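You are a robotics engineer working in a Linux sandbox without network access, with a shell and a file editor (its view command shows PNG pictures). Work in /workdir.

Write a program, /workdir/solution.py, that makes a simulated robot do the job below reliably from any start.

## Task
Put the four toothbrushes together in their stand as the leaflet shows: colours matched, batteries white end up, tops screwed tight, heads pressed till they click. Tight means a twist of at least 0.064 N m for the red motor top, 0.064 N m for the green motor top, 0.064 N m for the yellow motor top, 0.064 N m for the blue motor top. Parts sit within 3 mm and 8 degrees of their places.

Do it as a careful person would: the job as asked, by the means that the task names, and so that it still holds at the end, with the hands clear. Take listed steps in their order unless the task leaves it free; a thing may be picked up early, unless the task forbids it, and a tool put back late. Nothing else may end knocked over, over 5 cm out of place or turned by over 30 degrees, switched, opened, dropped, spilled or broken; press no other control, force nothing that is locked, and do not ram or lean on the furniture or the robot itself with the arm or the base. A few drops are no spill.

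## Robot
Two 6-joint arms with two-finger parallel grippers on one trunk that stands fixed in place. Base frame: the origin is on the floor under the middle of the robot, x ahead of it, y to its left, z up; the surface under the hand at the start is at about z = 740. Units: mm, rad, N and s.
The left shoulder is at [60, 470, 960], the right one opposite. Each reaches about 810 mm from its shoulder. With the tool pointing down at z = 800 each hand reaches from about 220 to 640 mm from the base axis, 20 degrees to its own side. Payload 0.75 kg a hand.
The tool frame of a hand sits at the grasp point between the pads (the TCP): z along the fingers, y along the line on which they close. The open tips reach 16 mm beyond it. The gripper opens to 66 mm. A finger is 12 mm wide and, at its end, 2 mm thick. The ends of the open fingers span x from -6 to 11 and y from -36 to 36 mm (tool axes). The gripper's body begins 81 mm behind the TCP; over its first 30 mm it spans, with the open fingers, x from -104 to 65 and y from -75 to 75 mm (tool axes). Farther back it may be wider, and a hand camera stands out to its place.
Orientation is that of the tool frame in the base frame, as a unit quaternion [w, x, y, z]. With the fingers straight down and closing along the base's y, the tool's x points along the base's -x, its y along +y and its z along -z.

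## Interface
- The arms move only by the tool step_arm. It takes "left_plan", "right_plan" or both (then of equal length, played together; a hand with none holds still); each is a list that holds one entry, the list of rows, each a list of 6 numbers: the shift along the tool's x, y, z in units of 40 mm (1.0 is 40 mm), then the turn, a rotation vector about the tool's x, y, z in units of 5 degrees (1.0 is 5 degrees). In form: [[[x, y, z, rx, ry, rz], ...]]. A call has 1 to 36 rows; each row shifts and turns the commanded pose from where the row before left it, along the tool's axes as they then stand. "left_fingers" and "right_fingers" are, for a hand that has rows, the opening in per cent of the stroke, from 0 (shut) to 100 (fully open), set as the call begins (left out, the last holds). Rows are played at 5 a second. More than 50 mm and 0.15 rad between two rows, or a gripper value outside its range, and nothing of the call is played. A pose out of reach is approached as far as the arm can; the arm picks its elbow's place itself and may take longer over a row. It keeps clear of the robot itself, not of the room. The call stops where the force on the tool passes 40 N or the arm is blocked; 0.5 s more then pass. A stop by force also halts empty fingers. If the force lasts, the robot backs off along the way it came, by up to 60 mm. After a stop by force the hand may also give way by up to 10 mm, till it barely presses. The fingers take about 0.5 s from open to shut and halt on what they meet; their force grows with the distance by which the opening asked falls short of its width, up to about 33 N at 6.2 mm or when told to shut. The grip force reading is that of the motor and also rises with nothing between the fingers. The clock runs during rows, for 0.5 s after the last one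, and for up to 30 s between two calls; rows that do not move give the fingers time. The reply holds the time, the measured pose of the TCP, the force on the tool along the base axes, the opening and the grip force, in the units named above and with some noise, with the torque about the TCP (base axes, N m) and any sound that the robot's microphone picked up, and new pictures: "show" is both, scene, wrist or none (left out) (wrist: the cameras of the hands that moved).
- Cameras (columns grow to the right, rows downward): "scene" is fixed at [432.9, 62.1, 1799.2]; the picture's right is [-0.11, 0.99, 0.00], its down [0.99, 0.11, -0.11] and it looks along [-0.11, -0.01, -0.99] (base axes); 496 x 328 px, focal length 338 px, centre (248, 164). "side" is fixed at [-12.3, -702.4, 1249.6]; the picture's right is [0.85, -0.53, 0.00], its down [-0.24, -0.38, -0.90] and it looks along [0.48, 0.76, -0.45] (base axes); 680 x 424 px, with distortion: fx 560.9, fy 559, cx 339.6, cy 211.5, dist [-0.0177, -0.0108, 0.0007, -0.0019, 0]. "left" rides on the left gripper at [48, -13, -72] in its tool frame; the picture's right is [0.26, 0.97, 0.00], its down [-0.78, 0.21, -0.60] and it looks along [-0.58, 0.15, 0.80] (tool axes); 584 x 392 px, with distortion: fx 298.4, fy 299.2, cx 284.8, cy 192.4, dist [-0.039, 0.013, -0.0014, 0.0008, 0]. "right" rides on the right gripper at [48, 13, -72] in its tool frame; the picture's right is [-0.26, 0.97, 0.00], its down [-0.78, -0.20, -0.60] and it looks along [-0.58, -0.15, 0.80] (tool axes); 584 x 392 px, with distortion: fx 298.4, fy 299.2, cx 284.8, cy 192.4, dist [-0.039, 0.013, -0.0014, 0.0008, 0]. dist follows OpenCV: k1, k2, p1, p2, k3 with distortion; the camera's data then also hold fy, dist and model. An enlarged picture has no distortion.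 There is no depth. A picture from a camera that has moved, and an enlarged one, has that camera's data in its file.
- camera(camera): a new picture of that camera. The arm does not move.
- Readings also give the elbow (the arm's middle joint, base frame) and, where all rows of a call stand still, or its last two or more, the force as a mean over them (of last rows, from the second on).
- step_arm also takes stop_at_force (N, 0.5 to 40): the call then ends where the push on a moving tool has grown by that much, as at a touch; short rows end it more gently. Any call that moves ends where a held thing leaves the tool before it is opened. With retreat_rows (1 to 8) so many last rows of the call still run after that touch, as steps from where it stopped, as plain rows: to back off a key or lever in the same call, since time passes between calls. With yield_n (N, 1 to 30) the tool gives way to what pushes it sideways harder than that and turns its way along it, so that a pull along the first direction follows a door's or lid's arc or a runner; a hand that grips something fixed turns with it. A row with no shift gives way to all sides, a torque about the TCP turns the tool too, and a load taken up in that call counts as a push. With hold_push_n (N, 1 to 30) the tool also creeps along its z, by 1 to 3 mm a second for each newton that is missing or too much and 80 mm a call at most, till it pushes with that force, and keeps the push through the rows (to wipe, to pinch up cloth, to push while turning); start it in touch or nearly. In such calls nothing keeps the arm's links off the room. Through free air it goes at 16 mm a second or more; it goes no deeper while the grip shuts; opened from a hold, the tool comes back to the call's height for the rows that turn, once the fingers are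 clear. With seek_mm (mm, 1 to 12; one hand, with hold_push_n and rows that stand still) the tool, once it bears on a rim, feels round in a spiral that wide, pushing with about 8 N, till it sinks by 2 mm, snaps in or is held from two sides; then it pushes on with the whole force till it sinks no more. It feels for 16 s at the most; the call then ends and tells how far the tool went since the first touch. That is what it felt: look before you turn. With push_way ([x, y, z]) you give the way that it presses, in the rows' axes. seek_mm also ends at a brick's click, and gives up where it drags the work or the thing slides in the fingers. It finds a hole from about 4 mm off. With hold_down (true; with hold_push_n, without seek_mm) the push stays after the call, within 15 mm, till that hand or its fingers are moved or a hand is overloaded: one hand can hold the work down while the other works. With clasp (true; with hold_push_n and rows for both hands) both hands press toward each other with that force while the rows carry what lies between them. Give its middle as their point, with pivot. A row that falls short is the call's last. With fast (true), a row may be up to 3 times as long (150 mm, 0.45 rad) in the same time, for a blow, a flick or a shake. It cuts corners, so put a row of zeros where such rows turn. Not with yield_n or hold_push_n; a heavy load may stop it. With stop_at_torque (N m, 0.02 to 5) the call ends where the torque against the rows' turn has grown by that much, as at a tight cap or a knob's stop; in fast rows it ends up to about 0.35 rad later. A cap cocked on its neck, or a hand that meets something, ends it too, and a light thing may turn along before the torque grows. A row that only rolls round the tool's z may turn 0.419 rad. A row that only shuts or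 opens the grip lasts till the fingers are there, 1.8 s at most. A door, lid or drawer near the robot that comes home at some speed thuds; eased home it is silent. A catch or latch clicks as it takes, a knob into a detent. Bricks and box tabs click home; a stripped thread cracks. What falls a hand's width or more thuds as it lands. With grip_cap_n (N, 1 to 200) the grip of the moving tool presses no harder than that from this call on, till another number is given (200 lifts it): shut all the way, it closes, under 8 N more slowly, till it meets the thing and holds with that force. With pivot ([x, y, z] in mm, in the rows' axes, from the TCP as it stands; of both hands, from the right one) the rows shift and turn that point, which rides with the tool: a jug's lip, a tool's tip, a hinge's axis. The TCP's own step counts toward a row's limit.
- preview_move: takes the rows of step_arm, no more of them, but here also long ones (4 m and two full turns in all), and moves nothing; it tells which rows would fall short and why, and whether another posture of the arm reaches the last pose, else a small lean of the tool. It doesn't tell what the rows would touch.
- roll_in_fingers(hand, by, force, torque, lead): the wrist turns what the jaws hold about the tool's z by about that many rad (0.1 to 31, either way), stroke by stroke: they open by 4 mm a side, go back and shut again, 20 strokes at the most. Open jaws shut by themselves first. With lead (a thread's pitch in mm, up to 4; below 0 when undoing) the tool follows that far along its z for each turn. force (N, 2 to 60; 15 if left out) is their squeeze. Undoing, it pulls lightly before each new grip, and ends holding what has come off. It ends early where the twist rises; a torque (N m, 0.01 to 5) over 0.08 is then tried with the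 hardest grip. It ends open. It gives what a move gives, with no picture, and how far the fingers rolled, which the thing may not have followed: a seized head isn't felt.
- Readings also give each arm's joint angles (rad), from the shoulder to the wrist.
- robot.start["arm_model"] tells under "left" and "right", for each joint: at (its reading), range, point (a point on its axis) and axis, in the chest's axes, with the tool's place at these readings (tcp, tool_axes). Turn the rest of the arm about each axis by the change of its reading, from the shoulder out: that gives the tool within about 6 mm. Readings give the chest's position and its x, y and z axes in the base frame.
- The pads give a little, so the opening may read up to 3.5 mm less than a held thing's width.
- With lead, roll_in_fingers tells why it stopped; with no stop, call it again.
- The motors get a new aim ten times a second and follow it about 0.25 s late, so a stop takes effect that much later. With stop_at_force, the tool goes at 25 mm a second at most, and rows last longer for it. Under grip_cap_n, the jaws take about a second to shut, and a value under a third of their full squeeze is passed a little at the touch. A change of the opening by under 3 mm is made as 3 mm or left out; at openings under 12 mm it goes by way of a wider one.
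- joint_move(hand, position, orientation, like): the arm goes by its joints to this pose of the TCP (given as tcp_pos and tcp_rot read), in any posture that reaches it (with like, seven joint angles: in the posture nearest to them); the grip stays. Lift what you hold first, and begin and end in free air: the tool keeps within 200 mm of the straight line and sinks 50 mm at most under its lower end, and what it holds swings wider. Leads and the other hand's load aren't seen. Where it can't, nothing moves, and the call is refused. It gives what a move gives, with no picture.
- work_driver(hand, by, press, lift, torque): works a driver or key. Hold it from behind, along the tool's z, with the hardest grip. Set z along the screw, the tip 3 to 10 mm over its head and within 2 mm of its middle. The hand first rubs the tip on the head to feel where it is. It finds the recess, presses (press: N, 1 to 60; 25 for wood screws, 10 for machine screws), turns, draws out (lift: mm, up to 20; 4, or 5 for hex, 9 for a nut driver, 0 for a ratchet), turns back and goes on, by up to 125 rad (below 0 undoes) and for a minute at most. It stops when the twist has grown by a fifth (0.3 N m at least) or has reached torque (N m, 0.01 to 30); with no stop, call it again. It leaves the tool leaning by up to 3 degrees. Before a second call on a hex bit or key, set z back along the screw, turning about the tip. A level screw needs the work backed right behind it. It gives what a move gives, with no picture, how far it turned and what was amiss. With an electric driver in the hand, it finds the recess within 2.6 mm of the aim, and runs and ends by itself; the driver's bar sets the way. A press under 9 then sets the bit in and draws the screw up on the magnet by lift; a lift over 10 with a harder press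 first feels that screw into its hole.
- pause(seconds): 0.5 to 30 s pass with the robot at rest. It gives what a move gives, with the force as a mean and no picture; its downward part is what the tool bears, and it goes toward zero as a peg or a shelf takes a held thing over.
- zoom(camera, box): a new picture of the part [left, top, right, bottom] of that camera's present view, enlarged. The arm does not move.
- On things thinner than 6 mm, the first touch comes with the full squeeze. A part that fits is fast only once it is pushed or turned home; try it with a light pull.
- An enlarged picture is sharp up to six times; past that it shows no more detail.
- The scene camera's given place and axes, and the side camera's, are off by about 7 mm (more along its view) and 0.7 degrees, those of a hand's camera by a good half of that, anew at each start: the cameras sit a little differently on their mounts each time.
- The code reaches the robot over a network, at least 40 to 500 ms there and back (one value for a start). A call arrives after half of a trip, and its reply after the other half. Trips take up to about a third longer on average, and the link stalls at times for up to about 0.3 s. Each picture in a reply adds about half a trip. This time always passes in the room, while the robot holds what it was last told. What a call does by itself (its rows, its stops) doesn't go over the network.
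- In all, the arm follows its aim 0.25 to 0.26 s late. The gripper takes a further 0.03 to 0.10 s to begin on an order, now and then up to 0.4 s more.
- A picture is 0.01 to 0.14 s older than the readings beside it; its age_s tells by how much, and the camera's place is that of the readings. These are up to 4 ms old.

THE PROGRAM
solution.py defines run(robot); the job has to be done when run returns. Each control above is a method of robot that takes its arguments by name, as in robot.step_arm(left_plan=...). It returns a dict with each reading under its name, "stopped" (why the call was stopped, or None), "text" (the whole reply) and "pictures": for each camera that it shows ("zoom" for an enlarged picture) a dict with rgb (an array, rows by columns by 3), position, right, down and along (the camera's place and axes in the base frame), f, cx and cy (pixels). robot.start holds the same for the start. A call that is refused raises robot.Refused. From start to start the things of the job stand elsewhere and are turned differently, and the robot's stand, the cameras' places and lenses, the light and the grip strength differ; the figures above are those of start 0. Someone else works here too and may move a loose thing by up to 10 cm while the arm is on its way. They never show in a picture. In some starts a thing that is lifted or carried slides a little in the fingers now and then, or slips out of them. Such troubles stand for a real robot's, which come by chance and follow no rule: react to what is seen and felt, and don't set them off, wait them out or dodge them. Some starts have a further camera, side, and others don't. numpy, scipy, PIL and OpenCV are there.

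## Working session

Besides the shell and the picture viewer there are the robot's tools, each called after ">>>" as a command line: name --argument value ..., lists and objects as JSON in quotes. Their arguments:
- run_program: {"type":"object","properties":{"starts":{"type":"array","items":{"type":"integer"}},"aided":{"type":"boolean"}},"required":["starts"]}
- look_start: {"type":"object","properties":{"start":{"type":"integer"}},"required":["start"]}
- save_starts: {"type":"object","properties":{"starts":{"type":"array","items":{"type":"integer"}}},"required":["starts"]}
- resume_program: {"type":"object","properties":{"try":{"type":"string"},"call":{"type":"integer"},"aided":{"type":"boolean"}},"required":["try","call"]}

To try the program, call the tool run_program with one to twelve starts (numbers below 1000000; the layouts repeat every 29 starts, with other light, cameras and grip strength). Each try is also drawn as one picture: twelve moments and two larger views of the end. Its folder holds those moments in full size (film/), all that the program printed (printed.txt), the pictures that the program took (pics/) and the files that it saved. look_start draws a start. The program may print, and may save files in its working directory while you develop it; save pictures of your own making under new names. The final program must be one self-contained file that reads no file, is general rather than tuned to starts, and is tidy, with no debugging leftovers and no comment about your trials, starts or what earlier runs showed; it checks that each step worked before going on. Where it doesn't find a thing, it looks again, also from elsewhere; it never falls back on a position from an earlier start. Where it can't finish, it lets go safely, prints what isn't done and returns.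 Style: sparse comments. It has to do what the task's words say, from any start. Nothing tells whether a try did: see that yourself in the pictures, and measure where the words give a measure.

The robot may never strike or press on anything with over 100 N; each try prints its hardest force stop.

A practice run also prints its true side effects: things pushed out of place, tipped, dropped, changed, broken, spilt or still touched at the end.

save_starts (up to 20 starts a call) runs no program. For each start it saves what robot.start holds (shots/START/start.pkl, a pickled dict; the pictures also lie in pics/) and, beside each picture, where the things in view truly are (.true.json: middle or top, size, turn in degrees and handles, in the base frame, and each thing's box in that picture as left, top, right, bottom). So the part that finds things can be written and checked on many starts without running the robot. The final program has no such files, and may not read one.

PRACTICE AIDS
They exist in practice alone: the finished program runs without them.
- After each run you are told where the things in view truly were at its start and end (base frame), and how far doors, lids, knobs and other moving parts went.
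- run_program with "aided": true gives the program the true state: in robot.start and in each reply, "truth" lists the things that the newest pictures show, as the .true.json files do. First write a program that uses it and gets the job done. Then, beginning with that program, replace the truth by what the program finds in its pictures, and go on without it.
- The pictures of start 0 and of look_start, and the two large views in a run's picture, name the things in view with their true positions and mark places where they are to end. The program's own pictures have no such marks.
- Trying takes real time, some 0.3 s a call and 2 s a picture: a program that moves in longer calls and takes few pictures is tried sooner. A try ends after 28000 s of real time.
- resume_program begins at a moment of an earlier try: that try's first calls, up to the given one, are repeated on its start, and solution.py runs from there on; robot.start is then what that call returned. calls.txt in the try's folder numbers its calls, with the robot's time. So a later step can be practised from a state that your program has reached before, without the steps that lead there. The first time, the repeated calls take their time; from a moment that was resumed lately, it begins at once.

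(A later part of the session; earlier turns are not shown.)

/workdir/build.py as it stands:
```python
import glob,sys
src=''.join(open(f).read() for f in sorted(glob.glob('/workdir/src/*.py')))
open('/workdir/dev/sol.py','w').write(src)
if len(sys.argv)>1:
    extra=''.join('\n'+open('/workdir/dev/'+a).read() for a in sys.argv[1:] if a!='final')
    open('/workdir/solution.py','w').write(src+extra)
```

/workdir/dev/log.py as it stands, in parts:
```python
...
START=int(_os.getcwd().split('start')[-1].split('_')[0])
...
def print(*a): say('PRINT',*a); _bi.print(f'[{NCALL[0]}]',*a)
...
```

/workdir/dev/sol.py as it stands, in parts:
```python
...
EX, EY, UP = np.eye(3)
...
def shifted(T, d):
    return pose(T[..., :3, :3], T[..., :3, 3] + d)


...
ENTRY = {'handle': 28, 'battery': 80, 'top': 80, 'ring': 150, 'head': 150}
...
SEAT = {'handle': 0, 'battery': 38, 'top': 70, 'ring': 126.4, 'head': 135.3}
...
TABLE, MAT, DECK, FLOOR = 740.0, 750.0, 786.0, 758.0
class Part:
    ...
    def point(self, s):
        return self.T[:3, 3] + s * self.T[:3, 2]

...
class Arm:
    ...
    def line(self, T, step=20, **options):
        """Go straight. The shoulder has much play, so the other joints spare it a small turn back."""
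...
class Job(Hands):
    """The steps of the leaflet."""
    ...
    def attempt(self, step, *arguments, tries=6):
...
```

```bash
cd /workdir && cat src/30_parts.py
```

```text
# ---------------------------------------------------------------- parts

class Solid:
    """A body of revolution about z: rows of height, radius and the colour up to the next row."""

    def __init__(self, rows, T=np.eye(4), bore=None):
        self.s, self.r = np.array([row[:2] for row in rows], float).T
        self.colours = [row[2] for row in rows[:-1]]
        self.T, self.bore = T, bore

    def distance(self, T, X):
        """Roughly the signed distance from the surface, where T is the pose of the whole part."""
        L = apply(inv(T @ self.T), X)
        s, r = L[..., 2], np.hypot(L[..., 0], L[..., 1])
        d = np.inf
        for s0, s1, r0, r1 in zip(self.s, self.s[1:], self.r, self.r[1:]):
            if s1 > s0:
                a, b = r - np.interp(s, (s0, s1), (r0, r1)), np.maximum(s0 - s, s - s1)
                d = np.minimum(d, np.hypot(np.maximum(a, 0), np.maximum(b, 0))
                               + np.minimum(np.maximum(a, b), 0))
        return d

    def slices(self, T):
        T = T @ self.T
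        rims = [circle(apply(T, [0, 0, s]), r, T[:3, :3], 16)[0] for s, r in zip(self.s, self.r)]
        return [np.vstack(pair) for pair in zip(rims, rims[1:])]

    def balls(self):
        s = np.linspace(self.s[0], self.s[-1], int((self.s[-1] - self.s[0]) / 6) + 3)[1:-1]
        r = np.minimum(np.interp(s, self.s, self.r), np.minimum(s - self.s[0], self.s[-1] - s))
        rims = [circle(self.s[k] * UP, self.r[k] - 1, count=8)[0] for k in (0, -1)]
        return np.c_[apply(self.T, np.vstack([np.outer(s, UP), *rims])), np.r_[r, np.ones(16)]]

    def surface(self):
        out = circle(0, 1, count=8)[0]
        count = int((self.s[-1] - self.s[0]) / 9) + 2
        rings = [(s, np.interp(s, self.s, self.r), out, self.colours[np.searchsorted(self.s, s) - 1])
                 for s in self.s[0] + (np.arange(count) + 0.5) / count * (self.s[-1] - self.s[0])]
        if self.r[-1] < 9:
            rings += [(self.s[k], 0.7 * self.r[k], 0 * out + way, self.colours[k]) for k, way in ((0, -UP), (-1, UP))]
        X, normals, names = map(np.concatenate, zip(*[(s * UP + r * out, n, [c] * 8) for s, r, n, c in rings if c]))
        return apply(self.T, X), normals @ self.T[:3, :3].T, names

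    def outline(self, T, eye, colour, spacing):
        """The edges that are seen from the eye: outer outline, borders of colours, bore."""
        T = T @ self.T
        p, a = T[:3, 3], T[:3, 2]
        h = (eye - p) @ a
        e1 = unit(eye - p - h * a + 1e-6)
        e2, rho = np.cross(a, e1), (eye - p) @ e1
        axes = np.c_[e1, e2, a]
        names = [colour if c == 'own' else c for c in self.colours]
        normals = unit(np.c_[np.diff(self.s), -np.diff(self.r)])
        normals = np.vstack([[0, -1], normals, [0, 1]])
        names = [names[0]] + names + [names[-1]]
        outer, inner = [], []
        for k, (s, r) in enumerate(zip(self.s, self.r)):
            X, along, out = circle(p + s * a, r, axes, int(2 * np.pi * r / spacing) + 6)
            (r0, s0), (r1, s1) = normals[k:k + 2]
            below = r0 * (rho * out @ e1 - r) + s0 * (h - s) > 0
            above = r1 * (rho * out @ e1 - r) + s1 * (h - s) > 0
            way = out * (r0 + r1) + a * (s0 + s1)
            for shown, name in ((below & ~above, names[k]), (above & ~below, names[k + 1])):
                outer.append((X[shown], along[shown], way[shown], name))
            for name, other, sign in ((names[k], names[k + 1], 1), (names[k + 1], names[k], -1)):
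                if name in HUES and other == 'light':
                    front = dot(out, unit(eye - X)) > 0.15
                    inner.append((X[front], along[front], sign * a, name))
            if k + 1 < len(self.s) and r1 > 0.5:
                t = np.linspace(0, 1, int((self.s[k + 1] - s) / spacing) + 3)[1:-1, None]
                ss, rr = s + t * (self.s[k + 1] - s), r + t * (self.r[k + 1] - r)
                c = (r - s1 * (h - s) / r1) / rho
                for sign in (1, -1) if abs(c) < 1 else ():
                    out = c * e1 + sign * np.sqrt(1 - c * c) * e2
                    outer.append((p + ss * a + rr * out, r1 * a - s1 * out, r1 * out + s1 * a,
                                  names[k + 1]))
        for s, r, sign in self.bore or ():
            if sign * (h - s) > 0.3 * rho:
                inner.append((*circle(p + s * a, r, axes, 16), 'dark'))
        return outer, inner


DISC = pose(rot_y(-np.pi / 2), (0, 0, 62))
SHAPES = {
    'handle': [Solid([(0, 12.87, 'own'), (70, 12.87, 'own'), (70, 10, 'own'), (80, 9.8)],
                     bore=[(80, 8.15, 1)])],
    'battery': [Solid([(0, 7, 'own'), (40.6, 7.08, 'light'), (40.7, 7.27, 'light'), (49, 7.27)])],
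    'top': [Solid([(0, 12.95, 'own'), (4, 13.15, 'light'), (10, 13.3, 'light'), (16.8, 13.2, 'own'),
                   (18, 12.95, 'own'), (40, 12.95, 'own'), (56.2, 9.4, 'own'), (56.2, 2, ''), (80, 2)])],
    'ring': [Solid([(0, 8.4, 'own'), (8.8, 8.4)], bore=[(0, 2.6, -1), (8.8, 2.6, 1)])],
    'head': [Solid([(0, 7, 'light'), (19.5, 7.05, 'light'), (44, 3.7, 'light'), (57, 3.6)]),
             Solid([(-3.4, 6.65, 'light'), (3, 6.6, 'cyan'), (3.1, 6.05, 'cyan'), (10, 6.05)], DISC)]}
LENGTH = {'handle': 80, 'battery': 50, 'top': 80, 'ring': 8.8, 'head': 69}
WIDTH = {'handle': 25.8, 'battery': 14.2, 'top': 26, 'ring': 16.8, 'head': 14.1}
# heights on a brush: where a part's foot enters, where the part is let go and where it ends
ENTRY = {'handle': 28, 'battery': 80, 'top': 80, 'ring': 150, 'head': 150}
RELEASE = {'handle': 0, 'battery': 56, 'top': 76, 'ring': 131, 'head': 135.3}
SEAT = {'handle': 0, 'battery': 38, 'top': 70, 'ring': 126.4, 'head': 135.3}
PITCH = 2.0
TABLE, MAT, DECK, FLOOR = 740.0, 750.0, 786.0, 758.0


class Part:
    """A loose part. Its z runs from its foot upward as assembled; bristles point along -x."""

    def __init__(self, kind, colour, T):
        self.kind, self.colour, self.T = kind, colour, T
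        self.solids, self.length = SHAPES[kind], LENGTH[kind]
        self.covered = -np.inf

    def __str__(self):
        return self.kind if self.kind in ('battery', 'head') else f'{self.colour} {self.kind}'

    @property
    def axis(self):
        return self.T[:3, 2]

    @property
    def middle(self):
        return self.point(self.length / 2)

    def point(self, s):
        return self.T[:3, 3] + s * self.T[:3, 2]

    def distance(self, X):
        return np.min([solid.distance(self.T, X) for solid in self.solids], 0)

    def balls(self, T):
        return placed(T, np.vstack([solid.balls() for solid in self.solids]))

    def hull(self):
        return np.vstack([X for solid in self.solids for X in solid.slices(self.T)])

    def surface(self):
        """Points on the surface in the part's own axes, their normals and their colours."""
        X, normals, names = map(np.concatenate, zip(*[solid.surface() for solid in self.solids]))
        return X, normals, np.where(names == 'own', self.colour, names)

    def paint(self, view, mask, grow=0):
        for solid in self.solids:
            for X in solid.slices(self.T):
                view.paint(mask, X, grow)

    def edges(self, view):
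        spacing = max(1.2, 3 * view.depth(self.middle) / view.f)
        outlines = [s.outline(self.T, view.eye, self.colour, spacing) for s in self.solids]
        outer = [piece for o in outlines for piece in o[0]]
        edges = Edges(outer + [piece for o in outlines for piece in o[1]])
        beside = edges.X + 0.4 * edges.normals(view.eye)
        ray = unit(beside - view.eye)
        run = np.linspace(-1, 1, 41) * np.abs(np.linspace(-1, 1, 41)) * self.length
        hit = self.distance(beside[:, None] + run[:, None] * ray[:, None]) < 0
        is_outer = np.arange(len(beside)) < sum(len(piece[0]) for piece in outer)
        covered = np.where(is_outer, hit.any(1), hit[:, run < -3].any(1))
        spaced = np.diff(np.cumsum(norm(np.cross(edges.along, ray)) + 0.1) // 1, prepend=0) > 0
        return edges.keep(spaced & ~covered & (edges.name != '') & (edges.X[:, 2] > self.covered))


class Brush(Part):
    """What stands in one hole of the stand so far."""

    def __init__(self, colour, foot):
        self.kind, self.colour, self.T, self.foot = 'brush', colour, pose(p=foot), foot
        self.solids, self.length, self.covered = [], 0, DECK + 1
        self.kinds, self.slack, self.newcomer, self.clicked = [], 0, None, False

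    def add(self, kind):
        lift = pose(p=SEAT[kind] * UP)
        for solid in map(copy, SHAPES[kind]):
            solid.T = lift @ solid.T
            self.solids.append(solid)
        self.length = max(self.length, SEAT[kind] + LENGTH[kind])
        self.kinds.append(kind)
        self.slack = 2 * (kind == 'top')


def fit_part(part, views, prior, reaches=(4, 2.5, 1.5, 0.8, 0.5), others=()):
    """Move a part onto its outlines in the views; prior is the information about its present pose.
    Outlines may swell a little and each of several views may slip. Gives the share of the edges in place."""
    start, masks = part.T, [np.zeros_like(view.hidden) for view in views]
    for view, mask in zip(views, masks):
        for other in others:
            nearer = norm(other.middle - view.eye) < norm(part.middle - view.eye)
            if other is not part and (nearer or other.colour == part.colour):
                other.paint(view, mask, 2)
    errors = np.zeros((len(views), 4))
    for reach in reaches:
        T, about = part.T, part.middle
        H, g = prior.copy(), prior @ twist(T, start, about)
        counts, sums = [], []
        for view, mask, error in zip(views, masks, errors):
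            scale = view.f / max(view.depth(about), 25)
            pixels = np.clip(reach * scale, 2, 40)
            part.T = shifted(T, error[:3])
            edges = part.edges(view)
            edges.keep(view.at(mask, view.project(edges.X)) == 0)
            offset, J, count = edges.search(view, pixels, about)
            J = np.c_[J, J[:, :3], norm(J[:, :3])]
            left = offset - J[:, 9] * error[3]
            weight = robust(left, pixels / 2) * 2
            Hv, gv = J.T @ (J * weight[:, None]), J.T @ (weight * (left + J[:, 6:] @ error))
            spread = np.array([view.doubt if len(views) > 1 else 1e-4] * 3 + [0.04])
            slack = np.linalg.inv(Hv[6:, 6:] + np.diag(spread ** -2))
            H, g = H + Hv[:6, :6] - Hv[:6, 6:] @ slack @ Hv[6:, :6], g + gv[:6] - Hv[:6, 6:] @ slack @ gv[6:]
            sums.append((slack, Hv[6:, :6], gv[6:]))
            counts.append(((np.abs(left) < max(1.2, 0.5 * scale)).sum(), count))
        step = np.linalg.solve(H, g)
        part.T, errors = twisted(T, step, about), [slack @ (gv - Hv @ step) for slack, Hv, gv in sums]
    for view, error, (agree, expected) in zip(views, errors, counts):
        view.slip, view.share = error[:3], agree / (expected + 6)
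    agree, expected = np.sum(counts, 0)
    return agree / (expected + 6)
```

```bash
cd /workdir && cat > dev/one.py <<'E'
import inspect as _ins
def _assemble(self):
    brushes = [self.world.brushes[self.world.stand.colours[(START//29) % 4]]]
    for kind in SEAT:
        while waiting := [brush for brush in brushes if kind not in brush.kinds or brush.slack]:
            brush = waiting[0]
            if brush.slack:
                self.attempt(self.run_down if brush.slack > 1 else self.tighten, brush, tries=3)
                continue
            self.attempt(self.mount, kind, brush, [], tries=3)
Job.assemble=_assemble
Job.report=lambda s:None
_ins1=Job.insert
def _ins3(self,arm,brush):
    for k in range(3 if arm.held.kind in('handle','battery','top') else 1):
        if k:
            part=arm.held
            arm.line(shifted(arm.T,(ENTRY[part.kind]+max(brush.length-ENTRY[part.kind],0)+22-(part.point(0)[2]-FLOOR))*UP),6)
        _ins1(self,arm,brush)
Job.insert=_ins3
E
grep -n "def angle" -A3 src/*.py; python3 build.py log.py one.py; rm -f tmp/resume.txt; free -m; python3 -c "print([l+29*(k%4) for k,l in enumerate([0,1,2,3,4,7,8,9,10,13,16,25])])"
```

```text
src/10_geometry.py:110:def angle(a, b):
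src/10_geometry.py-111-    return np.arccos(np.clip(unit(a) @ unit(b), -1, 1))
src/10_geometry.py-112-
src/10_geometry.py-113-
               total        used        free      shared  buff/cache   available
Mem:            3984         354        3560          13         298        3630
Swap:              0           0           0
[0, 30, 60, 90, 4, 36, 66, 96, 10, 42, 74, 112]
```

>>> run_program --starts '[0,30,60,90,4,36,66,96,10,42,74,112]' --aided true

```text
start 0: the program crashed; ended at 194 s after 63 calls; force stops 0; side effects: tb handle blue is still touched; picture: runs/031_start0/film.png
truly, at the start (base frame, mm): red brush handle middle [608.0, 299.0, 780.0], turned 82.0 degrees; purple battery middle [399.0, 305.0, 775.0], turned 27.0 degrees; red name ring middle [344.0, 148.0, 754.0], turned -23.0 degrees; green brush handle middle [510.0, 325.0, 790.0], turned -52.0 degrees; purple battery middle [350.0, 21.0, 775.0], turned 140.0 degrees; green name ring middle [347.0, 319.0, 754.0], turned 96.0 degrees; yellow brush handle middle [451.0, -252.0, 790.0], turned 2.0 degrees; purple battery middle [407.0, -212.0, 775.0], turned 81.0 degrees; yellow name ring middle [308.0, -177.0, 754.0], turned 86.0 degrees; blue brush handle middle [589.0, -293.0, 780.0], turned -51.0 degrees; purple battery middle [315.0, 66.0, 775.0], turned -60.0 degrees; blue name ring middle [345.0, -204.0, 754.0], turned 136.0 degrees; red motor top middle [540.0, 276.0, 763.0], turned -84.0 degrees; white brush head middle [513.0, 183.0, 784.0], turned -90.0 degrees; green motor top middle [624.0, 259.0, 753.0], turned 42.0 degrees; white brush head middle [513.0, 243.0, 784.0], turned -90.0 degrees
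truly, at the end (base frame, mm): red brush handle middle [608.0, 299.0, 780.0], turned 82.0 degrees; purple battery middle [399.0, 305.0, 775.0], turned 27.0 degrees; green brush handle middle [510.0, 325.0, 790.0], turned -52.0 degrees; purple battery middle [350.0, 21.0, 775.0], turned 140.0 degrees; yellow brush handle middle [451.0, -252.0, 790.0], turned 2.0 degrees; purple battery middle [407.0, -212.0, 775.0], turned 81.0 degrees; yellow name ring middle [308.0, -177.0, 754.0], turned 86.0 degrees; blue brush handle middle [434.0, -86.0, 798.0], turned -22.0 degrees; blue name ring middle [345.0, -204.0, 754.0], turned 136.0 degrees; red motor top middle [538.0, 276.0, 763.0], turned -171.0 degrees; white brush head middle [514.0, 183.0, 784.0], turned -90.0 degrees; green motor top middle [624.0, 259.0, 753.0], turned 42.0 degrees; white brush head middle [514.0, 243.0, 784.0], turned -90.0 degrees; yellow motor top middle [539.0, -267.0, 763.0], turned -38.0 degrees; white brush head middle [514.0, -167.0, 784.0], turned -90.0 degrees; blue motor top middle [479.0, -169.0, 763.0], turned -60.0 degrees
Traceback (most recent call last):
  File "solution.py", line 2182, in run
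    try: _run(robot)
         ~~~~^^^^^^^
  File "solution.py", line 2076, in run
    job.assemble()
    ~~~~~~~~~~~~^^
  File "solution.py", line 2195, in _assemble
    self.attempt(self.mount, kind, brush, [], tries=3)
    ~~~~~~~~~~~~^^^^^^^^^^^^^^^^^^^^^^^^^^^^^^^^^^^^^^
  File "solution.py", line 2035, in attempt
    return step(*arguments)
  File "solution.py", line 2118, in g
    try: r=f(self,*a,**k)
           ~^^^^^^^^^^^^^
  File "solution.py", line 2016, in mount
    spy = self.arms[0] if brush.newcomer else self.place(self.choose(kind, brush), brush, avoid)
                                              ~~~~~~~~~~^^^^^^^^^^^^^^^^^^^^^^^^^^^^^^^^^^^^^^^^
  File "solution.py", line 2000, in place
    self.insert(arm, brush)
    ~~~~~~~~~~~^^^^^^^^^^^^
  File "solution.py", line 2204, in _ins3
    _ins1(self,arm,brush)
    ~~~~~^^^^^^^^^^^^^^^^
  File "solution.py", line 2118, in g
    try: r=f(self,*a,**k)
           ~^^^^^^^^^^^^^
  File "solution.py", line 1872, in insert
    arm.draw([over(-1, beyond, lean), over(-1, beyond / 2), over(-1)], fall)
    ~~~~~~~~^^^^^^^^^^^^^^^^^^^^^^^^^^^^^^^^^^^^^^^^^^^^^^^^^^^^^^^^^^^^^^^^
  File "solution.py", line 978, in draw
    self.bear_down(2.5, [self.q] * 2 + list(path), rest)
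    ~~~~~~~~~~~~~~^^^^^^^^^^^^^^^^^^^^^^^^^^^^^^^^^^^^^^
  File "solution.py", line 2121, in g
    if after: after(self,r,s,*a,**k)
              ~~~~~^^^^^^^^^^^^^^^^^
TypeError: _bd() takes from 4 to 5 positional arguments but 6 were given

start 30: the program crashed; ended at 185 s after 66 calls; force stops 0; side effects: tb handle yellow is still touched; picture: runs/031_start30/film.png
truly, at the start (base frame, mm): red brush handle middle [498.0, 380.0, 753.0], turned 4.0 degrees; purple battery middle [324.0, 37.0, 747.0], turned 89.0 degrees; red name ring middle [492.0, 204.0, 754.0], turned 157.0 degrees; green brush handle middle [576.0, 293.0, 790.0], turned -52.0 degrees; purple battery middle [346.0, 168.0, 765.0], turned 32.0 degrees; green name ring middle [462.0, 297.0, 754.0], turned 63.0 degrees; yellow brush handle middle [632.0, -300.0, 780.0], turned -44.0 degrees; purple battery middle [389.0, -25.0, 775.0], turned -143.0 degrees; yellow name ring middle [346.0, -60.0, 744.0], turned -91.0 degrees; blue brush handle middle [526.0, -302.0, 790.0], turned 180.0 degrees; purple battery middle [326.0, -202.0, 747.0], turned 92.0 degrees; blue name ring middle [466.0, -201.0, 754.0], turned -90.0 degrees; red motor top middle [636.0, 314.0, 753.0], turned 135.0 degrees; white brush head middle [563.0, 183.0, 784.0], turned -90.0 degrees; green motor top middle [640.0, 258.0, 753.0], turned -59.0 degrees; white brush head middle [563.0, 243.0, 784.0], turned -90.0 degrees
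truly, at the end (base frame, mm): red brush handle middle [498.0, 380.0, 753.0], turned 4.0 degrees; purple battery middle [324.0, 37.0, 747.0], turned 89.0 degrees; green brush handle middle [576.0, 293.0, 790.0], turned -52.0 degrees; purple battery middle [346.0, 168.0, 765.0], turned 32.0 degrees; green name ring middle [462.0, 297.0, 754.0], turned 63.0 degrees; yellow brush handle middle [484.0, -23.0, 798.0], turned -7.0 degrees; purple battery middle [389.0, -25.0, 775.0], turned -143.0 degrees; yellow name ring middle [346.0, -60.0, 744.0], turned -91.0 degrees; blue brush handle middle [526.0, -302.0, 790.0], turned 180.0 degrees; purple battery middle [326.0, -202.0, 747.0], turned 92.0 degrees; blue name ring middle [466.0, -201.0, 754.0], turned -90.0 degrees; red motor top middle [636.0, 314.0, 753.0], turned 135.0 degrees; white brush head middle [564.0, 183.0, 784.0], turned -90.0 degrees; green motor top middle [640.0, 258.0, 753.0], turned -59.0 degrees; white brush head middle [564.0, 243.0, 784.0], turned -90.0 degrees; yellow motor top middle [526.0, -220.0, 763.0], turned -29.0 degrees
Traceback (most recent call last):
  File "solution.py", line 2182, in run
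    try: _run(robot)
         ~~~~^^^^^^^
  File "solution.py", line 2076, in run
    job.assemble()
    ~~~~~~~~~~~~^^
  File "solution.py", line 2195, in _assemble
    self.attempt(self.mount, kind, brush, [], tries=3)
    ~~~~~~~~~~~~^^^^^^^^^^^^^^^^^^^^^^^^^^^^^^^^^^^^^^
  File "solution.py", line 2035, in attempt
    return step(*arguments)
  File "solution.py", line 2118, in g
    try: r=f(self,*a,**k)
           ~^^^^^^^^^^^^^
  File "solution.py", line 2016, in mount
    spy = self.arms[0] if brush.newcomer else self.place(self.choose(kind, brush), brush, avoid)
                                              ~~~~~~~~~~^^^^^^^^^^^^^^^^^^^^^^^^^^^^^^^^^^^^^^^^
  File "solution.py", line 2000, in place
    self.insert(arm, brush)
    ~~~~~~~~~~~^^^^^^^^^^^^
  File "solution.py", line 2204, in _ins3
    _ins1(self,arm,brush)
    ~~~~~^^^^^^^^^^^^^^^^
  File "solution.py", line 2118, in g
    try: r=f(self,*a,**k)
           ~^^^^^^^^^^^^^
  File "solution.py", line 1872, in insert
    arm.draw([over(-1, beyond, lean), over(-1, beyond / 2), over(-1)], fall)
    ~~~~~~~~^^^^^^^^^^^^^^^^^^^^^^^^^^^^^^^^^^^^^^^^^^^^^^^^^^^^^^^^^^^^^^^^
  File "solution.py", line 978, in draw
    self.bear_down(2.5, [self.q] * 2 + list(path), rest)
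    ~~~~~~~~~~~~~~^^^^^^^^^^^^^^^^^^^^^^^^^^^^^^^^^^^^^^
  File "solution.py", line 2121, in g
    if after: after(self,r,s,*a,**k)
              ~~~~~^^^^^^^^^^^^^^^^^
TypeError: _bd() takes from 4 to 5 positional arguments but 6 were given

start 60: the program crashed; ended at 176 s after 63 calls; force stops 0; side effects: tb handle green is still touched; picture: runs/031_start60/film.png
truly, at the start (base frame, mm): red brush handle middle [521.0, 360.0, 790.0], turned 94.0 degrees; purple battery middle [388.0, 392.0, 765.0], turned 10.0 degrees; red name ring middle [316.0, 172.0, 754.0], turned 32.0 degrees; green brush handle middle [476.0, 307.0, 790.0], turned -101.0 degrees; purple battery middle [349.0, 279.0, 775.0], turned 162.0 degrees; green name ring middle [430.0, 392.0, 744.0], turned -71.0 degrees; yellow brush handle middle [476.0, -116.0, 790.0], turned -81.0 degrees; purple battery middle [327.0, 21.0, 775.0], turned -50.0 degrees; yellow name ring middle [278.0, -105.0, 744.0], turned -167.0 degrees; blue brush handle middle [455.0, -237.0, 790.0], turned -90.0 degrees; purple battery middle [360.0, -228.0, 775.0], turned -136.0 degrees; blue name ring middle [357.0, -184.0, 754.0], turned 80.0 degrees; red motor top middle [577.0, 341.0, 753.0], turned -63.0 degrees; white brush head middle [513.0, 233.0, 784.0], turned -90.0 degrees; green motor top middle [455.0, 233.0, 790.0], turned -90.0 degrees; white brush head middle [513.0, 293.0, 784.0], turned -90.0 degrees
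truly, at the end (base frame, mm): red brush handle middle [521.0, 360.0, 790.0], turned 94.0 degrees; purple battery middle [388.0, 392.0, 765.0], turned 10.0 degrees; red name ring middle [316.0, 172.0, 754.0], turned 32.0 degrees; green brush handle middle [434.0, 88.0, 798.0], turned -123.0 degrees; purple battery middle [349.0, 279.0, 775.0], turned 162.0 degrees; green name ring middle [430.0, 392.0, 744.0], turned -71.0 degrees; yellow brush handle middle [476.0, -116.0, 790.0], turned -81.0 degrees; purple battery middle [327.0, 21.0, 775.0], turned -50.0 degrees; yellow name ring middle [278.0, -105.0, 744.0], turned -167.0 degrees; blue brush handle middle [455.0, -237.0, 790.0], turned -90.0 degrees; purple battery middle [360.0, -228.0, 775.0], turned -137.0 degrees; blue name ring middle [357.0, -184.0, 754.0], turned 80.0 degrees; red motor top middle [577.0, 341.0, 753.0], turned -63.0 degrees; white brush head middle [514.0, 233.0, 784.0], turned -90.0 degrees; green motor top middle [455.0, 233.0, 790.0], turned -90.0 degrees; white brush head middle [514.0, 293.0, 784.0], turned -90.0 degrees
Traceback (most recent call last):
  File "solution.py", line 2182, in run
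    try: _run(robot)
         ~~~~^^^^^^^
  File "solution.py", line 2076, in run
    job.assemble()
    ~~~~~~~~~~~~^^
  File "solution.py", line 2195, in _assemble
    self.attempt(self.mount, kind, brush, [], tries=3)
    ~~~~~~~~~~~~^^^^^^^^^^^^^^^^^^^^^^^^^^^^^^^^^^^^^^
  File "solution.py", line 2035, in attempt
    return step(*arguments)
  File "solution.py", line 2118, in g
    try: r=f(self,*a,**k)
           ~^^^^^^^^^^^^^
  File "solution.py", line 2016, in mount
    spy = self.arms[0] if brush.newcomer else self.place(self.choose(kind, brush), brush, avoid)
                                              ~~~~~~~~~~^^^^^^^^^^^^^^^^^^^^^^^^^^^^^^^^^^^^^^^^
  File "solution.py", line 2000, in place
    self.insert(arm, brush)
    ~~~~~~~~~~~^^^^^^^^^^^^
  File "solution.py", line 2204, in _ins3
    _ins1(self,arm,brush)
    ~~~~~^^^^^^^^^^^^^^^^
  File "solution.py", line 2118, in g
    try: r=f(self,*a,**k)
           ~^^^^^^^^^^^^^
  File "solution.py", line 1872, in insert
    arm.draw([over(-1, beyond, lean), over(-1, beyond / 2), over(-1)], fall)
    ~~~~~~~~^^^^^^^^^^^^^^^^^^^^^^^^^^^^^^^^^^^^^^^^^^^^^^^^^^^^^^^^^^^^^^^^
  File "solution.py", line 978, in draw
    self.bear_down(2.5, [self.q] * 2 + list(path), rest)
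    ~~~~~~~~~~~~~~^^^^^^^^^^^^^^^^^^^^^^^^^^^^^^^^^^^^^^
  File "solution.py", line 2121, in g
    if after: after(self,r,s,*a,**k)
              ~~~~~^^^^^^^^^^^^^^^^^
TypeError: _bd() takes from 4 to 5 positional arguments but 6 were given

start 90: the program crashed; ended at 186 s after 63 calls; force stops 0; side effects: tb handle red is still touched; picture: runs/031_start90/film.png
truly, at the start (base frame, mm): red brush handle middle [455.0, 343.0, 790.0], turned -90.0 degrees; purple battery middle [346.0, 374.0, 775.0], turned 90.0 degrees; red name ring middle [306.0, 343.0, 754.0], turned -113.0 degrees; green brush handle middle [454.0, 285.0, 790.0], turned 59.0 degrees; purple battery middle [296.0, 426.0, 765.0], turned -155.0 degrees; green name ring middle [291.0, 230.0, 744.0], turned 134.0 degrees; yellow brush handle middle [457.0, -69.0, 790.0], turned 52.0 degrees; purple battery middle [331.0, 81.0, 775.0], turned -116.0 degrees; yellow name ring middle [352.0, 29.0, 754.0], turned 133.0 degrees; blue brush handle middle [455.0, -187.0, 790.0], turned -90.0 degrees; purple battery middle [365.0, -214.0, 775.0], turned 41.0 degrees; blue name ring middle [323.0, -10.0, 754.0], turned 140.0 degrees; red motor top middle [610.0, 367.0, 753.0], turned 62.0 degrees; white brush head middle [513.0, 283.0, 784.0], turned -90.0 degrees; green motor top middle [497.0, 391.0, 763.0], turned -100.0 degrees; white brush head middle [513.0, 343.0, 784.0], turned -90.0 degrees
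truly, at the end (base frame, mm): red brush handle middle [433.0, 200.0, 798.0], turned -65.0 degrees; purple battery middle [346.0, 374.0, 775.0], turned 90.0 degrees; red name ring middle [306.0, 343.0, 754.0], turned -113.0 degrees; green brush handle middle [454.0, 285.0, 790.0], turned 59.0 degrees; purple battery middle [296.0, 426.0, 765.0], turned -155.0 degrees; green name ring middle [291.0, 230.0, 744.0], turned 134.0 degrees; yellow brush handle middle [457.0, -69.0, 790.0], turned 52.0 degrees; purple battery middle [331.0, 81.0, 775.0], turned -116.0 degrees; yellow name ring middle [352.0, 29.0, 754.0], turned 133.0 degrees; blue brush handle middle [455.0, -187.0, 790.0], turned -90.0 degrees; purple battery middle [365.0, -214.0, 775.0], turned 41.0 degrees; blue name ring middle [323.0, -10.0, 754.0], turned 140.0 degrees; red motor top middle [610.0, 367.0, 753.0], turned 62.0 degrees; white brush head middle [513.0, 283.0, 784.0], turned -90.0 degrees; green motor top middle [499.0, 391.0, 763.0], turned -14.0 degrees; white brush head middle [513.0, 343.0, 784.0], turned -90.0 degrees
Traceback (most recent call last):
  File "solution.py", line 2182, in run
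    try: _run(robot)
         ~~~~^^^^^^^
  File "solution.py", line 2076, in run
    job.assemble()
    ~~~~~~~~~~~~^^
  File "solution.py", line 2195, in _assemble
    self.attempt(self.mount, kind, brush, [], tries=3)
    ~~~~~~~~~~~~^^^^^^^^^^^^^^^^^^^^^^^^^^^^^^^^^^^^^^
  File "solution.py", line 2035, in attempt
    return step(*arguments)
  File "solution.py", line 2118, in g
    try: r=f(self,*a,**k)
           ~^^^^^^^^^^^^^
  File "solution.py", line 2016, in mount
    spy = self.arms[0] if brush.newcomer else self.place(self.choose(kind, brush), brush, avoid)
                                              ~~~~~~~~~~^^^^^^^^^^^^^^^^^^^^^^^^^^^^^^^^^^^^^^^^
  File "solution.py", line 2000, in place
    self.insert(arm, brush)
    ~~~~~~~~~~~^^^^^^^^^^^^
  File "solution.py", line 2204, in _ins3
    _ins1(self,arm,brush)
    ~~~~~^^^^^^^^^^^^^^^^
  File "solution.py", line 2118, in g
    try: r=f(self,*a,**k)
           ~^^^^^^^^^^^^^
  File "solution.py", line 1872, in insert
    arm.draw([over(-1, beyond, lean), over(-1, beyond / 2), over(-1)], fall)
    ~~~~~~~~^^^^^^^^^^^^^^^^^^^^^^^^^^^^^^^^^^^^^^^^^^^^^^^^^^^^^^^^^^^^^^^^
  File "solution.py", line 978, in draw
    self.bear_down(2.5, [self.q] * 2 + list(path), rest)
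    ~~~~~~~~~~~~~~^^^^^^^^^^^^^^^^^^^^^^^^^^^^^^^^^^^^^^
  File "solution.py", line 2121, in g
    if after: after(self,r,s,*a,**k)
              ~~~~~^^^^^^^^^^^^^^^^^
TypeError: _bd() takes from 4 to 5 positional arguments but 6 were given

start 4: the program crashed; ended at 178 s after 69 calls; force stops 0; side effects: tb handle blue is still touched; tb handle blue does not stay where it was left; picture: runs/031_start4/film.png
truly, at the start (base frame, mm): red brush handle middle [517.0, 376.0, 790.0], turned -95.0 degrees; purple battery middle [421.0, 340.0, 775.0], turned 165.0 degrees; red name ring middle [352.0, 398.0, 744.0], turned -148.0 degrees; green brush handle middle [455.0, 353.0, 790.0], turned -90.0 degrees; purple battery middle [293.0, -37.0, 765.0], turned -101.0 degrees; green name ring middle [409.0, 391.0, 749.0], turned 118.0 degrees; yellow brush handle middle [455.0, -132.0, 790.0], turned 0.0 degrees; purple battery middle [370.0, -279.0, 765.0], turned 122.0 degrees; yellow name ring middle [387.0, -206.0, 754.0], turned 79.0 degrees; blue brush handle middle [608.0, -185.0, 780.0], turned 78.0 degrees; purple battery middle [350.0, -103.0, 775.0], turned -55.0 degrees; blue name ring middle [294.0, 14.0, 744.0], turned 106.0 degrees; red motor top middle [585.0, 337.0, 753.0], turned 66.0 degrees; white brush head middle [513.0, 233.0, 784.0], turned -90.0 degrees; green motor top middle [512.0, 334.0, 763.0], turned 126.0 degrees; white brush head middle [513.0, 293.0, 784.0], turned -90.0 degrees
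truly, at the end (base frame, mm): red brush handle middle [517.0, 376.0, 790.0], turned -95.0 degrees; purple battery middle [421.0, 340.0, 775.0], turned 165.0 degrees; red name ring middle [352.0, 398.0, 744.0], turned -148.0 degrees; green brush handle middle [455.0, 353.0, 790.0], turned -90.0 degrees; purple battery middle [293.0, -37.0, 765.0], turned -101.0 degrees; green name ring middle [409.0, 391.0, 749.0], turned 118.0 degrees; yellow brush handle middle [455.0, -132.0, 790.0], turned 0.0 degrees; purple battery middle [370.0, -279.0, 765.0], turned 122.0 degrees; yellow name ring middle [387.0, -206.0, 754.0], turned 79.0 degrees; blue brush handle middle [434.0, -34.0, 809.0], turned 64.0 degrees; purple battery middle [350.0, -103.0, 775.0], turned -55.0 degrees; blue name ring middle [294.0, 14.0, 744.0], turned 106.0 degrees; red motor top middle [585.0, 337.0, 753.0], turned 66.0 degrees; white brush head middle [514.0, 233.0, 784.0], turned -90.0 degrees; green motor top middle [514.0, 335.0, 763.0], turned 40.0 degrees; white brush head middle [514.0, 293.0, 784.0], turned -90.0 degrees
Traceback (most recent call last):
  File "solution.py", line 2182, in run
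    try: _run(robot)
         ~~~~^^^^^^^
  File "solution.py", line 2076, in run
    job.assemble()
    ~~~~~~~~~~~~^^
  File "solution.py", line 2195, in _assemble
    self.attempt(self.mount, kind, brush, [], tries=3)
    ~~~~~~~~~~~~^^^^^^^^^^^^^^^^^^^^^^^^^^^^^^^^^^^^^^
  File "solution.py", line 2035, in attempt
    return step(*arguments)
  File "solution.py", line 2118, in g
    try: r=f(self,*a,**k)
           ~^^^^^^^^^^^^^
  File "solution.py", line 2016, in mount
    spy = self.arms[0] if brush.newcomer else self.place(self.choose(kind, brush), brush, avoid)
                                              ~~~~~~~~~~^^^^^^^^^^^^^^^^^^^^^^^^^^^^^^^^^^^^^^^^
  File "solution.py", line 2000, in place
    self.insert(arm, brush)
    ~~~~~~~~~~~^^^^^^^^^^^^
  File "solution.py", line 2204, in _ins3
    _ins1(self,arm,brush)
    ~~~~~^^^^^^^^^^^^^^^^
  File "solution.py", line 2118, in g
    try: r=f(self,*a,**k)
           ~^^^^^^^^^^^^^
  File "solution.py", line 1872, in insert
    arm.draw([over(-1, beyond, lean), over(-1, beyond / 2), over(-1)], fall)
    ~~~~~~~~^^^^^^^^^^^^^^^^^^^^^^^^^^^^^^^^^^^^^^^^^^^^^^^^^^^^^^^^^^^^^^^^
  File "solution.py", line 978, in draw
    self.bear_down(2.5, [self.q] * 2 + list(path), rest)
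    ~~~~~~~~~~~~~~^^^^^^^^^^^^^^^^^^^^^^^^^^^^^^^^^^^^^^
  File "solution.py", line 2121, in g
    if after: after(self,r,s,*a,**k)
              ~~~~~^^^^^^^^^^^^^^^^^
TypeError: _bd() takes from 4 to 5 positional arguments but 6 were given

start 36: the program crashed; ended at 212 s after 70 calls; force stops 0; side effects: tb handle yellow is still touched; picture: runs/031_start36/film.png
truly, at the start (base frame, mm): red brush handle middle [405.0, 343.0, 790.0], turned -90.0 degrees; purple battery middle [263.0, 353.0, 775.0], turned 102.0 degrees; red name ring middle [284.0, 196.0, 754.0], turned 152.0 degrees; green brush handle middle [373.0, 493.0, 753.0], turned -176.0 degrees; purple battery middle [334.0, 313.0, 775.0], turned 28.0 degrees; green name ring middle [256.0, 267.0, 754.0], turned -47.0 degrees; yellow brush handle middle [422.0, -112.0, 790.0], turned -73.0 degrees; purple battery middle [269.0, -224.0, 765.0], turned 34.0 degrees; yellow name ring middle [353.0, -229.0, 744.0], turned -71.0 degrees; blue brush handle middle [527.0, -159.0, 780.0], turned 139.0 degrees; purple battery middle [370.0, -158.0, 775.0], turned 88.0 degrees; blue name ring middle [288.0, 43.0, 754.0], turned -69.0 degrees; red motor top middle [438.0, 402.0, 763.0], turned 118.0 degrees; white brush head middle [463.0, 283.0, 784.0], turned -90.0 degrees; green motor top middle [538.0, 376.0, 753.0], turned 139.0 degrees; white brush head middle [463.0, 343.0, 784.0], turned -90.0 degrees
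truly, at the end (base frame, mm): red brush handle middle [405.0, 343.0, 790.0], turned -90.0 degrees; purple battery middle [263.0, 353.0, 775.0], turned 102.0 degrees; red name ring middle [284.0, 196.0, 754.0], turned 152.0 degrees; green brush handle middle [373.0, 493.0, 753.0], turned -176.0 degrees; purple battery middle [334.0, 313.0, 775.0], turned 29.0 degrees; green name ring middle [256.0, 267.0, 754.0], turned -47.0 degrees; yellow brush handle middle [383.0, 77.0, 798.0], turned -1.0 degrees; purple battery middle [269.0, -224.0, 765.0], turned 34.0 degrees; yellow name ring middle [353.0, -229.0, 744.0], turned -71.0 degrees; blue brush handle middle [527.0, -159.0, 780.0], turned 139.0 degrees; purple battery middle [370.0, -158.0, 775.0], turned 88.0 degrees; blue name ring middle [288.0, 43.0, 754.0], turned -69.0 degrees; red motor top middle [438.0, 402.0, 763.0], turned 118.0 degrees; white brush head middle [464.0, 283.0, 784.0], turned -90.0 degrees; green motor top middle [538.0, 376.0, 753.0], turned 139.0 degrees; white brush head middle [464.0, 343.0, 784.0], turned -90.0 degrees
Traceback (most recent call last):
  File "solution.py", line 2182, in run
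    try: _run(robot)
         ~~~~^^^^^^^
  File "solution.py", line 2076, in run
    job.assemble()
    ~~~~~~~~~~~~^^
  File "solution.py", line 2195, in _assemble
    self.attempt(self.mount, kind, brush, [], tries=3)
    ~~~~~~~~~~~~^^^^^^^^^^^^^^^^^^^^^^^^^^^^^^^^^^^^^^
  File "solution.py", line 2035, in attempt
    return step(*arguments)
  File "solution.py", line 2118, in g
    try: r=f(self,*a,**k)
           ~^^^^^^^^^^^^^
  File "solution.py", line 2016, in mount
    spy = self.arms[0] if brush.newcomer else self.place(self.choose(kind, brush), brush, avoid)
                                              ~~~~~~~~~~^^^^^^^^^^^^^^^^^^^^^^^^^^^^^^^^^^^^^^^^
  File "solution.py", line 2000, in place
    self.insert(arm, brush)
    ~~~~~~~~~~~^^^^^^^^^^^^
  File "solution.py", line 2204, in _ins3
    _ins1(self,arm,brush)
    ~~~~~^^^^^^^^^^^^^^^^
  File "solution.py", line 2118, in g
    try: r=f(self,*a,**k)
           ~^^^^^^^^^^^^^
  File "solution.py", line 1872, in insert
    arm.draw([over(-1, beyond, lean), over(-1, beyond / 2), over(-1)], fall)
    ~~~~~~~~^^^^^^^^^^^^^^^^^^^^^^^^^^^^^^^^^^^^^^^^^^^^^^^^^^^^^^^^^^^^^^^^
  File "solution.py", line 978, in draw
    self.bear_down(2.5, [self.q] * 2 + list(path), rest)
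    ~~~~~~~~~~~~~~^^^^^^^^^^^^^^^^^^^^^^^^^^^^^^^^^^^^^^
  File "solution.py", line 2121, in g
    if after: after(self,r,s,*a,**k)
              ~~~~~^^^^^^^^^^^^^^^^^
TypeError: _bd() takes from 4 to 5 positional arguments but 6 were given

start 66: the program crashed; ended at 153 s after 44 calls; force stops 0; side effects: none; picture: runs/031_start66/film.png
truly, at the start (base frame, mm): red brush handle middle [514.0, 290.0, 790.0], turned -139.0 degrees; purple battery middle [374.0, 116.0, 775.0], turned 21.0 degrees; red name ring middle [342.0, 11.0, 748.0], turned 88.0 degrees; green brush handle middle [650.0, 257.0, 753.0], turned 94.0 degrees; purple battery middle [479.0, 346.0, 765.0], turned -29.0 degrees; green name ring middle [386.0, -36.0, 754.0], turned -12.0 degrees; yellow brush handle middle [654.0, -234.0, 780.0], turned -52.0 degrees; purple battery middle [395.0, -298.0, 775.0], turned 69.0 degrees; yellow name ring middle [382.0, -73.0, 754.0], turned 147.0 degrees; blue brush handle middle [505.0, -287.0, 790.0], turned -90.0 degrees; purple battery middle [387.0, 51.0, 775.0], turned -166.0 degrees; blue name ring middle [359.0, -326.0, 744.0], turned 175.0 degrees; red motor top middle [554.0, 356.0, 753.0], turned 106.0 degrees; white brush head middle [563.0, 183.0, 784.0], turned -90.0 degrees; green motor top middle [505.0, 183.0, 790.0], turned -90.0 degrees; white brush head middle [563.0, 243.0, 784.0], turned -90.0 degrees
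truly, at the end (base frame, mm): red brush handle middle [514.0, 290.0, 790.0], turned -139.0 degrees; purple battery middle [374.0, 116.0, 775.0], turned 21.0 degrees; red name ring middle [342.0, 11.0, 748.0], turned 88.0 degrees; green brush handle middle [650.0, 257.0, 753.0], turned 94.0 degrees; purple battery middle [479.0, 346.0, 765.0], turned -29.0 degrees; green name ring middle [386.0, -36.0, 754.0], turned -12.0 degrees; yellow brush handle middle [654.0, -234.0, 780.0], turned -52.0 degrees; purple battery middle [395.0, -298.0, 775.0], turned 69.0 degrees; yellow name ring middle [382.0, -73.0, 754.0], turned 147.0 degrees; blue brush handle middle [505.0, -287.0, 790.0], turned -90.0 degrees; purple battery middle [387.0, 51.0, 775.0], turned -166.0 degrees; blue name ring middle [359.0, -326.0, 744.0], turned 175.0 degrees; red motor top middle [554.0, 356.0, 753.0], turned 106.0 degrees; white brush head middle [563.0, 183.0, 784.0], turned -90.0 degrees; green motor top middle [505.0, 183.0, 790.0], turned -90.0 degrees; white brush head middle [563.0, 243.0, 784.0], turned -90.0 degrees
Traceback (most recent call last):
  File "solution.py", line 2182, in run
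    try: _run(robot)
         ~~~~^^^^^^^
  File "solution.py", line 2076, in run
    job.assemble()
    ~~~~~~~~~~~~^^
  File "solution.py", line 2195, in _assemble
    self.attempt(self.mount, kind, brush, [], tries=3)
    ~~~~~~~~~~~~^^^^^^^^^^^^^^^^^^^^^^^^^^^^^^^^^^^^^^
  File "solution.py", line 2035, in attempt
    return step(*arguments)
  File "solution.py", line 2118, in g
    try: r=f(self,*a,**k)
           ~^^^^^^^^^^^^^
  File "solution.py", line 2016, in mount
    spy = self.arms[0] if brush.newcomer else self.place(self.choose(kind, brush), brush, avoid)
                                              ~~~~~~~~~~^^^^^^^^^^^^^^^^^^^^^^^^^^^^^^^^^^^^^^^^
  File "solution.py", line 1992, in place
    move = self.grip(part, goal, avoid)
  File "solution.py", line 1708, in grip
    measured = self.measure(arm, part, view)
  File "solution.py", line 2118, in g
    try: r=f(self,*a,**k)
           ~^^^^^^^^^^^^^
  File "solution.py", line 1682, in measure
    if not self.refind(part, view, 20) and not self.refind(part, view, 130):
           ~~~~~~~~~~~^^^^^^^^^^^^^^^^
  File "solution.py", line 2118, in g
    try: r=f(self,*a,**k)
           ~^^^^^^^^^^^^^
  File "solution.py", line 1651, in refind
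    found = not perched and search(part.kind, part.colour, [view], around(part.middle, radius, 1.5 + radius / 50),
                            ~~~~~~^^^^^^^^^^^^^^^^^^^^^^^^^^^^^^^^^^^^^^^^^^^^^^^^^^^^^^^^^^^^^^^^^^^^^^^^^^^^^^^^
  File "solution.py", line 1239, in search
    share = fit_part(part, clear, resting(part, 5, 2), (5, 3, 2, 1.2), others)
  File "solution.py", line 2137, in fit_part
    r=_fit(part,*a,**k); LAST.setdefault('shares',[]).append(round(float(r),2)); return r
  File "solution.py", line 508, in fit_part
    agree, expected = np.sum(counts, 0)
    ^^^^^^^^^^^^^^^
TypeError: cannot unpack non-iterable numpy.float64 object

start 96: the program crashed; ended at 182 s after 65 calls; force stops 0; side effects: tb handle red is still touched; picture: runs/031_start96/film.png
truly, at the start (base frame, mm): red brush handle middle [621.0, 260.0, 780.0], turned 76.0 degrees; purple battery middle [367.0, 92.0, 775.0], turned 84.0 degrees; red name ring middle [370.0, 124.0, 754.0], turned 158.0 degrees; green brush handle middle [505.0, 303.0, 790.0], turned -90.0 degrees; purple battery middle [412.0, 265.0, 775.0], turned 35.0 degrees; green name ring middle [339.0, 12.0, 748.0], turned 62.0 degrees; yellow brush handle middle [505.0, -227.0, 790.0], turned -90.0 degrees; purple battery middle [379.0, -264.0, 775.0], turned 173.0 degrees; yellow name ring middle [435.0, -263.0, 754.0], turned -150.0 degrees; blue brush handle middle [518.0, -169.0, 790.0], turned -136.0 degrees; purple battery middle [404.0, -304.0, 775.0], turned 114.0 degrees; blue name ring middle [370.0, 54.0, 754.0], turned 74.0 degrees; red motor top middle [553.0, 278.0, 763.0], turned -153.0 degrees; white brush head middle [563.0, 183.0, 784.0], turned -90.0 degrees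; green motor top middle [510.0, 237.0, 763.0], turned 164.0 degrees; white brush head middle [563.0, 243.0, 784.0], turned -90.0 degrees
truly, at the end (base frame, mm): red brush handle middle [483.0, 100.0, 798.0], turned 42.0 degrees; purple battery middle [367.0, 92.0, 775.0], turned 84.0 degrees; red name ring middle [370.0, 124.0, 754.0], turned 158.0 degrees; green brush handle middle [505.0, 303.0, 790.0], turned -90.0 degrees; purple battery middle [412.0, 265.0, 775.0], turned 35.0 degrees; green name ring middle [339.0, 12.0, 748.0], turned 62.0 degrees; yellow brush handle middle [505.0, -227.0, 790.0], turned -90.0 degrees; purple battery middle [379.0, -264.0, 775.0], turned 173.0 degrees; yellow name ring middle [435.0, -263.0, 754.0], turned -150.0 degrees; blue brush handle middle [518.0, -169.0, 790.0], turned -136.0 degrees; purple battery middle [404.0, -304.0, 775.0], turned 114.0 degrees; blue name ring middle [370.0, 54.0, 754.0], turned 74.0 degrees; red motor top middle [554.0, 275.0, 763.0], turned -66.0 degrees; white brush head middle [564.0, 183.0, 784.0], turned -90.0 degrees; green motor top middle [511.0, 239.0, 763.0], turned 78.0 degrees; white brush head middle [564.0, 243.0, 784.0], turned -90.0 degrees
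Traceback (most recent call last):
  File "solution.py", line 2182, in run
    try: _run(robot)
         ~~~~^^^^^^^
  File "solution.py", line 2076, in run
    job.assemble()
    ~~~~~~~~~~~~^^
  File "solution.py", line 2195, in _assemble
    self.attempt(self.mount, kind, brush, [], tries=3)
    ~~~~~~~~~~~~^^^^^^^^^^^^^^^^^^^^^^^^^^^^^^^^^^^^^^
  File "solution.py", line 2035, in attempt
    return step(*arguments)
  File "solution.py", line 2118, in g
    try: r=f(self,*a,**k)
           ~^^^^^^^^^^^^^
  File "solution.py", line 2016, in mount
    spy = self.arms[0] if brush.newcomer else self.place(self.choose(kind, brush), brush, avoid)
                                              ~~~~~~~~~~^^^^^^^^^^^^^^^^^^^^^^^^^^^^^^^^^^^^^^^^
  File "solution.py", line 2000, in place
    self.insert(arm, brush)
    ~~~~~~~~~~~^^^^^^^^^^^^
  File "solution.py", line 2204, in _ins3
    _ins1(self,arm,brush)
    ~~~~~^^^^^^^^^^^^^^^^
  File "solution.py", line 2118, in g
    try: r=f(self,*a,**k)
           ~^^^^^^^^^^^^^
  File "solution.py", line 1872, in insert
    arm.draw([over(-1, beyond, lean), over(-1, beyond / 2), over(-1)], fall)
    ~~~~~~~~^^^^^^^^^^^^^^^^^^^^^^^^^^^^^^^^^^^^^^^^^^^^^^^^^^^^^^^^^^^^^^^^
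  File "solution.py", line 978, in draw
    self.bear_down(2.5, [self.q] * 2 + list(path), rest)
    ~~~~~~~~~~~~~~^^^^^^^^^^^^^^^^^^^^^^^^^^^^^^^^^^^^^^
  File "solution.py", line 2121, in g
    if after: after(self,r,s,*a,**k)
              ~~~~~^^^^^^^^^^^^^^^^^
TypeError: _bd() takes from 4 to 5 positional arguments but 6 were given

start 10: the program crashed; ended at 187 s after 62 calls; force stops 0; side effects: tb handle blue is still touched; picture: runs/031_start10/film.png
truly, at the start (base frame, mm): red brush handle middle [369.0, 382.0, 753.0], turned -173.0 degrees; purple battery middle [300.0, 153.0, 775.0], turned -155.0 degrees; green brush handle middle [405.0, 303.0, 790.0], turned -90.0 degrees; purple battery middle [344.0, 302.0, 775.0], turned -67.0 degrees; green name ring middle [294.0, 59.0, 754.0], turned 66.0 degrees; yellow brush handle middle [405.0, -227.0, 790.0], turned -90.0 degrees; purple battery middle [274.0, -76.0, 775.0], turned -100.0 degrees; yellow name ring middle [308.0, -280.0, 754.0], turned -104.0 degrees; blue brush handle middle [564.0, -290.0, 780.0], turned -3.0 degrees; purple battery middle [263.0, -211.0, 775.0], turned 47.0 degrees; blue name ring middle [328.0, -238.0, 754.0], turned -161.0 degrees; red motor top middle [558.0, 293.0, 753.0], turned 77.0 degrees; white brush head middle [463.0, 183.0, 784.0], turned -90.0 degrees; green motor top middle [505.0, 354.0, 753.0], turned 77.0 degrees; white brush head middle [463.0, 243.0, 784.0], turned -90.0 degrees; yellow motor top middle [513.0, -235.0, 753.0], turned -168.0 degrees
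truly, at the end (base frame, mm): red brush handle middle [369.0, 382.0, 753.0], turned -173.0 degrees; purple battery middle [300.0, 153.0, 775.0], turned -155.0 degrees; green brush handle middle [405.0, 303.0, 790.0], turned -90.0 degrees; purple battery middle [344.0, 302.0, 775.0], turned -67.0 degrees; green name ring middle [294.0, 59.0, 754.0], turned 66.0 degrees; yellow brush handle middle [405.0, -227.0, 790.0], turned -90.0 degrees; purple battery middle [274.0, -76.0, 775.0], turned -100.0 degrees; yellow name ring middle [308.0, -280.0, 754.0], turned -104.0 degrees; blue brush handle middle [384.0, -84.0, 800.0], turned 26.0 degrees; purple battery middle [263.0, -211.0, 775.0], turned 47.0 degrees; blue name ring middle [328.0, -238.0, 754.0], turned -161.0 degrees; red motor top middle [558.0, 293.0, 753.0], turned 77.0 degrees; white brush head middle [464.0, 183.0, 784.0], turned -90.0 degrees; green motor top middle [505.0, 354.0, 753.0], turned 77.0 degrees; white brush head middle [464.0, 243.0, 784.0], turned -90.0 degrees; yellow motor top middle [513.0, -236.0, 753.0], turned -168.0 degrees
Traceback (most recent call last):
  File "solution.py", line 2182, in run
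    try: _run(robot)
         ~~~~^^^^^^^
  File "solution.py", line 2076, in run
    job.assemble()
    ~~~~~~~~~~~~^^
  File "solution.py", line 2195, in _assemble
    self.attempt(self.mount, kind, brush, [], tries=3)
    ~~~~~~~~~~~~^^^^^^^^^^^^^^^^^^^^^^^^^^^^^^^^^^^^^^
  File "solution.py", line 2035, in attempt
    return step(*arguments)
  File "solution.py", line 2118, in g
    try: r=f(self,*a,**k)
           ~^^^^^^^^^^^^^
  File "solution.py", line 2016, in mount
    spy = self.arms[0] if brush.newcomer else self.place(self.choose(kind, brush), brush, avoid)
                                              ~~~~~~~~~~^^^^^^^^^^^^^^^^^^^^^^^^^^^^^^^^^^^^^^^^
  File "solution.py", line 2000, in place
    self.insert(arm, brush)
    ~~~~~~~~~~~^^^^^^^^^^^^
  File "solution.py", line 2204, in _ins3
    _ins1(self,arm,brush)
    ~~~~~^^^^^^^^^^^^^^^^
  File "solution.py", line 2118, in g
    try: r=f(self,*a,**k)
           ~^^^^^^^^^^^^^
  File "solution.py", line 1872, in insert
    arm.draw([over(-1, beyond, lean), over(-1, beyond / 2), over(-1)], fall)
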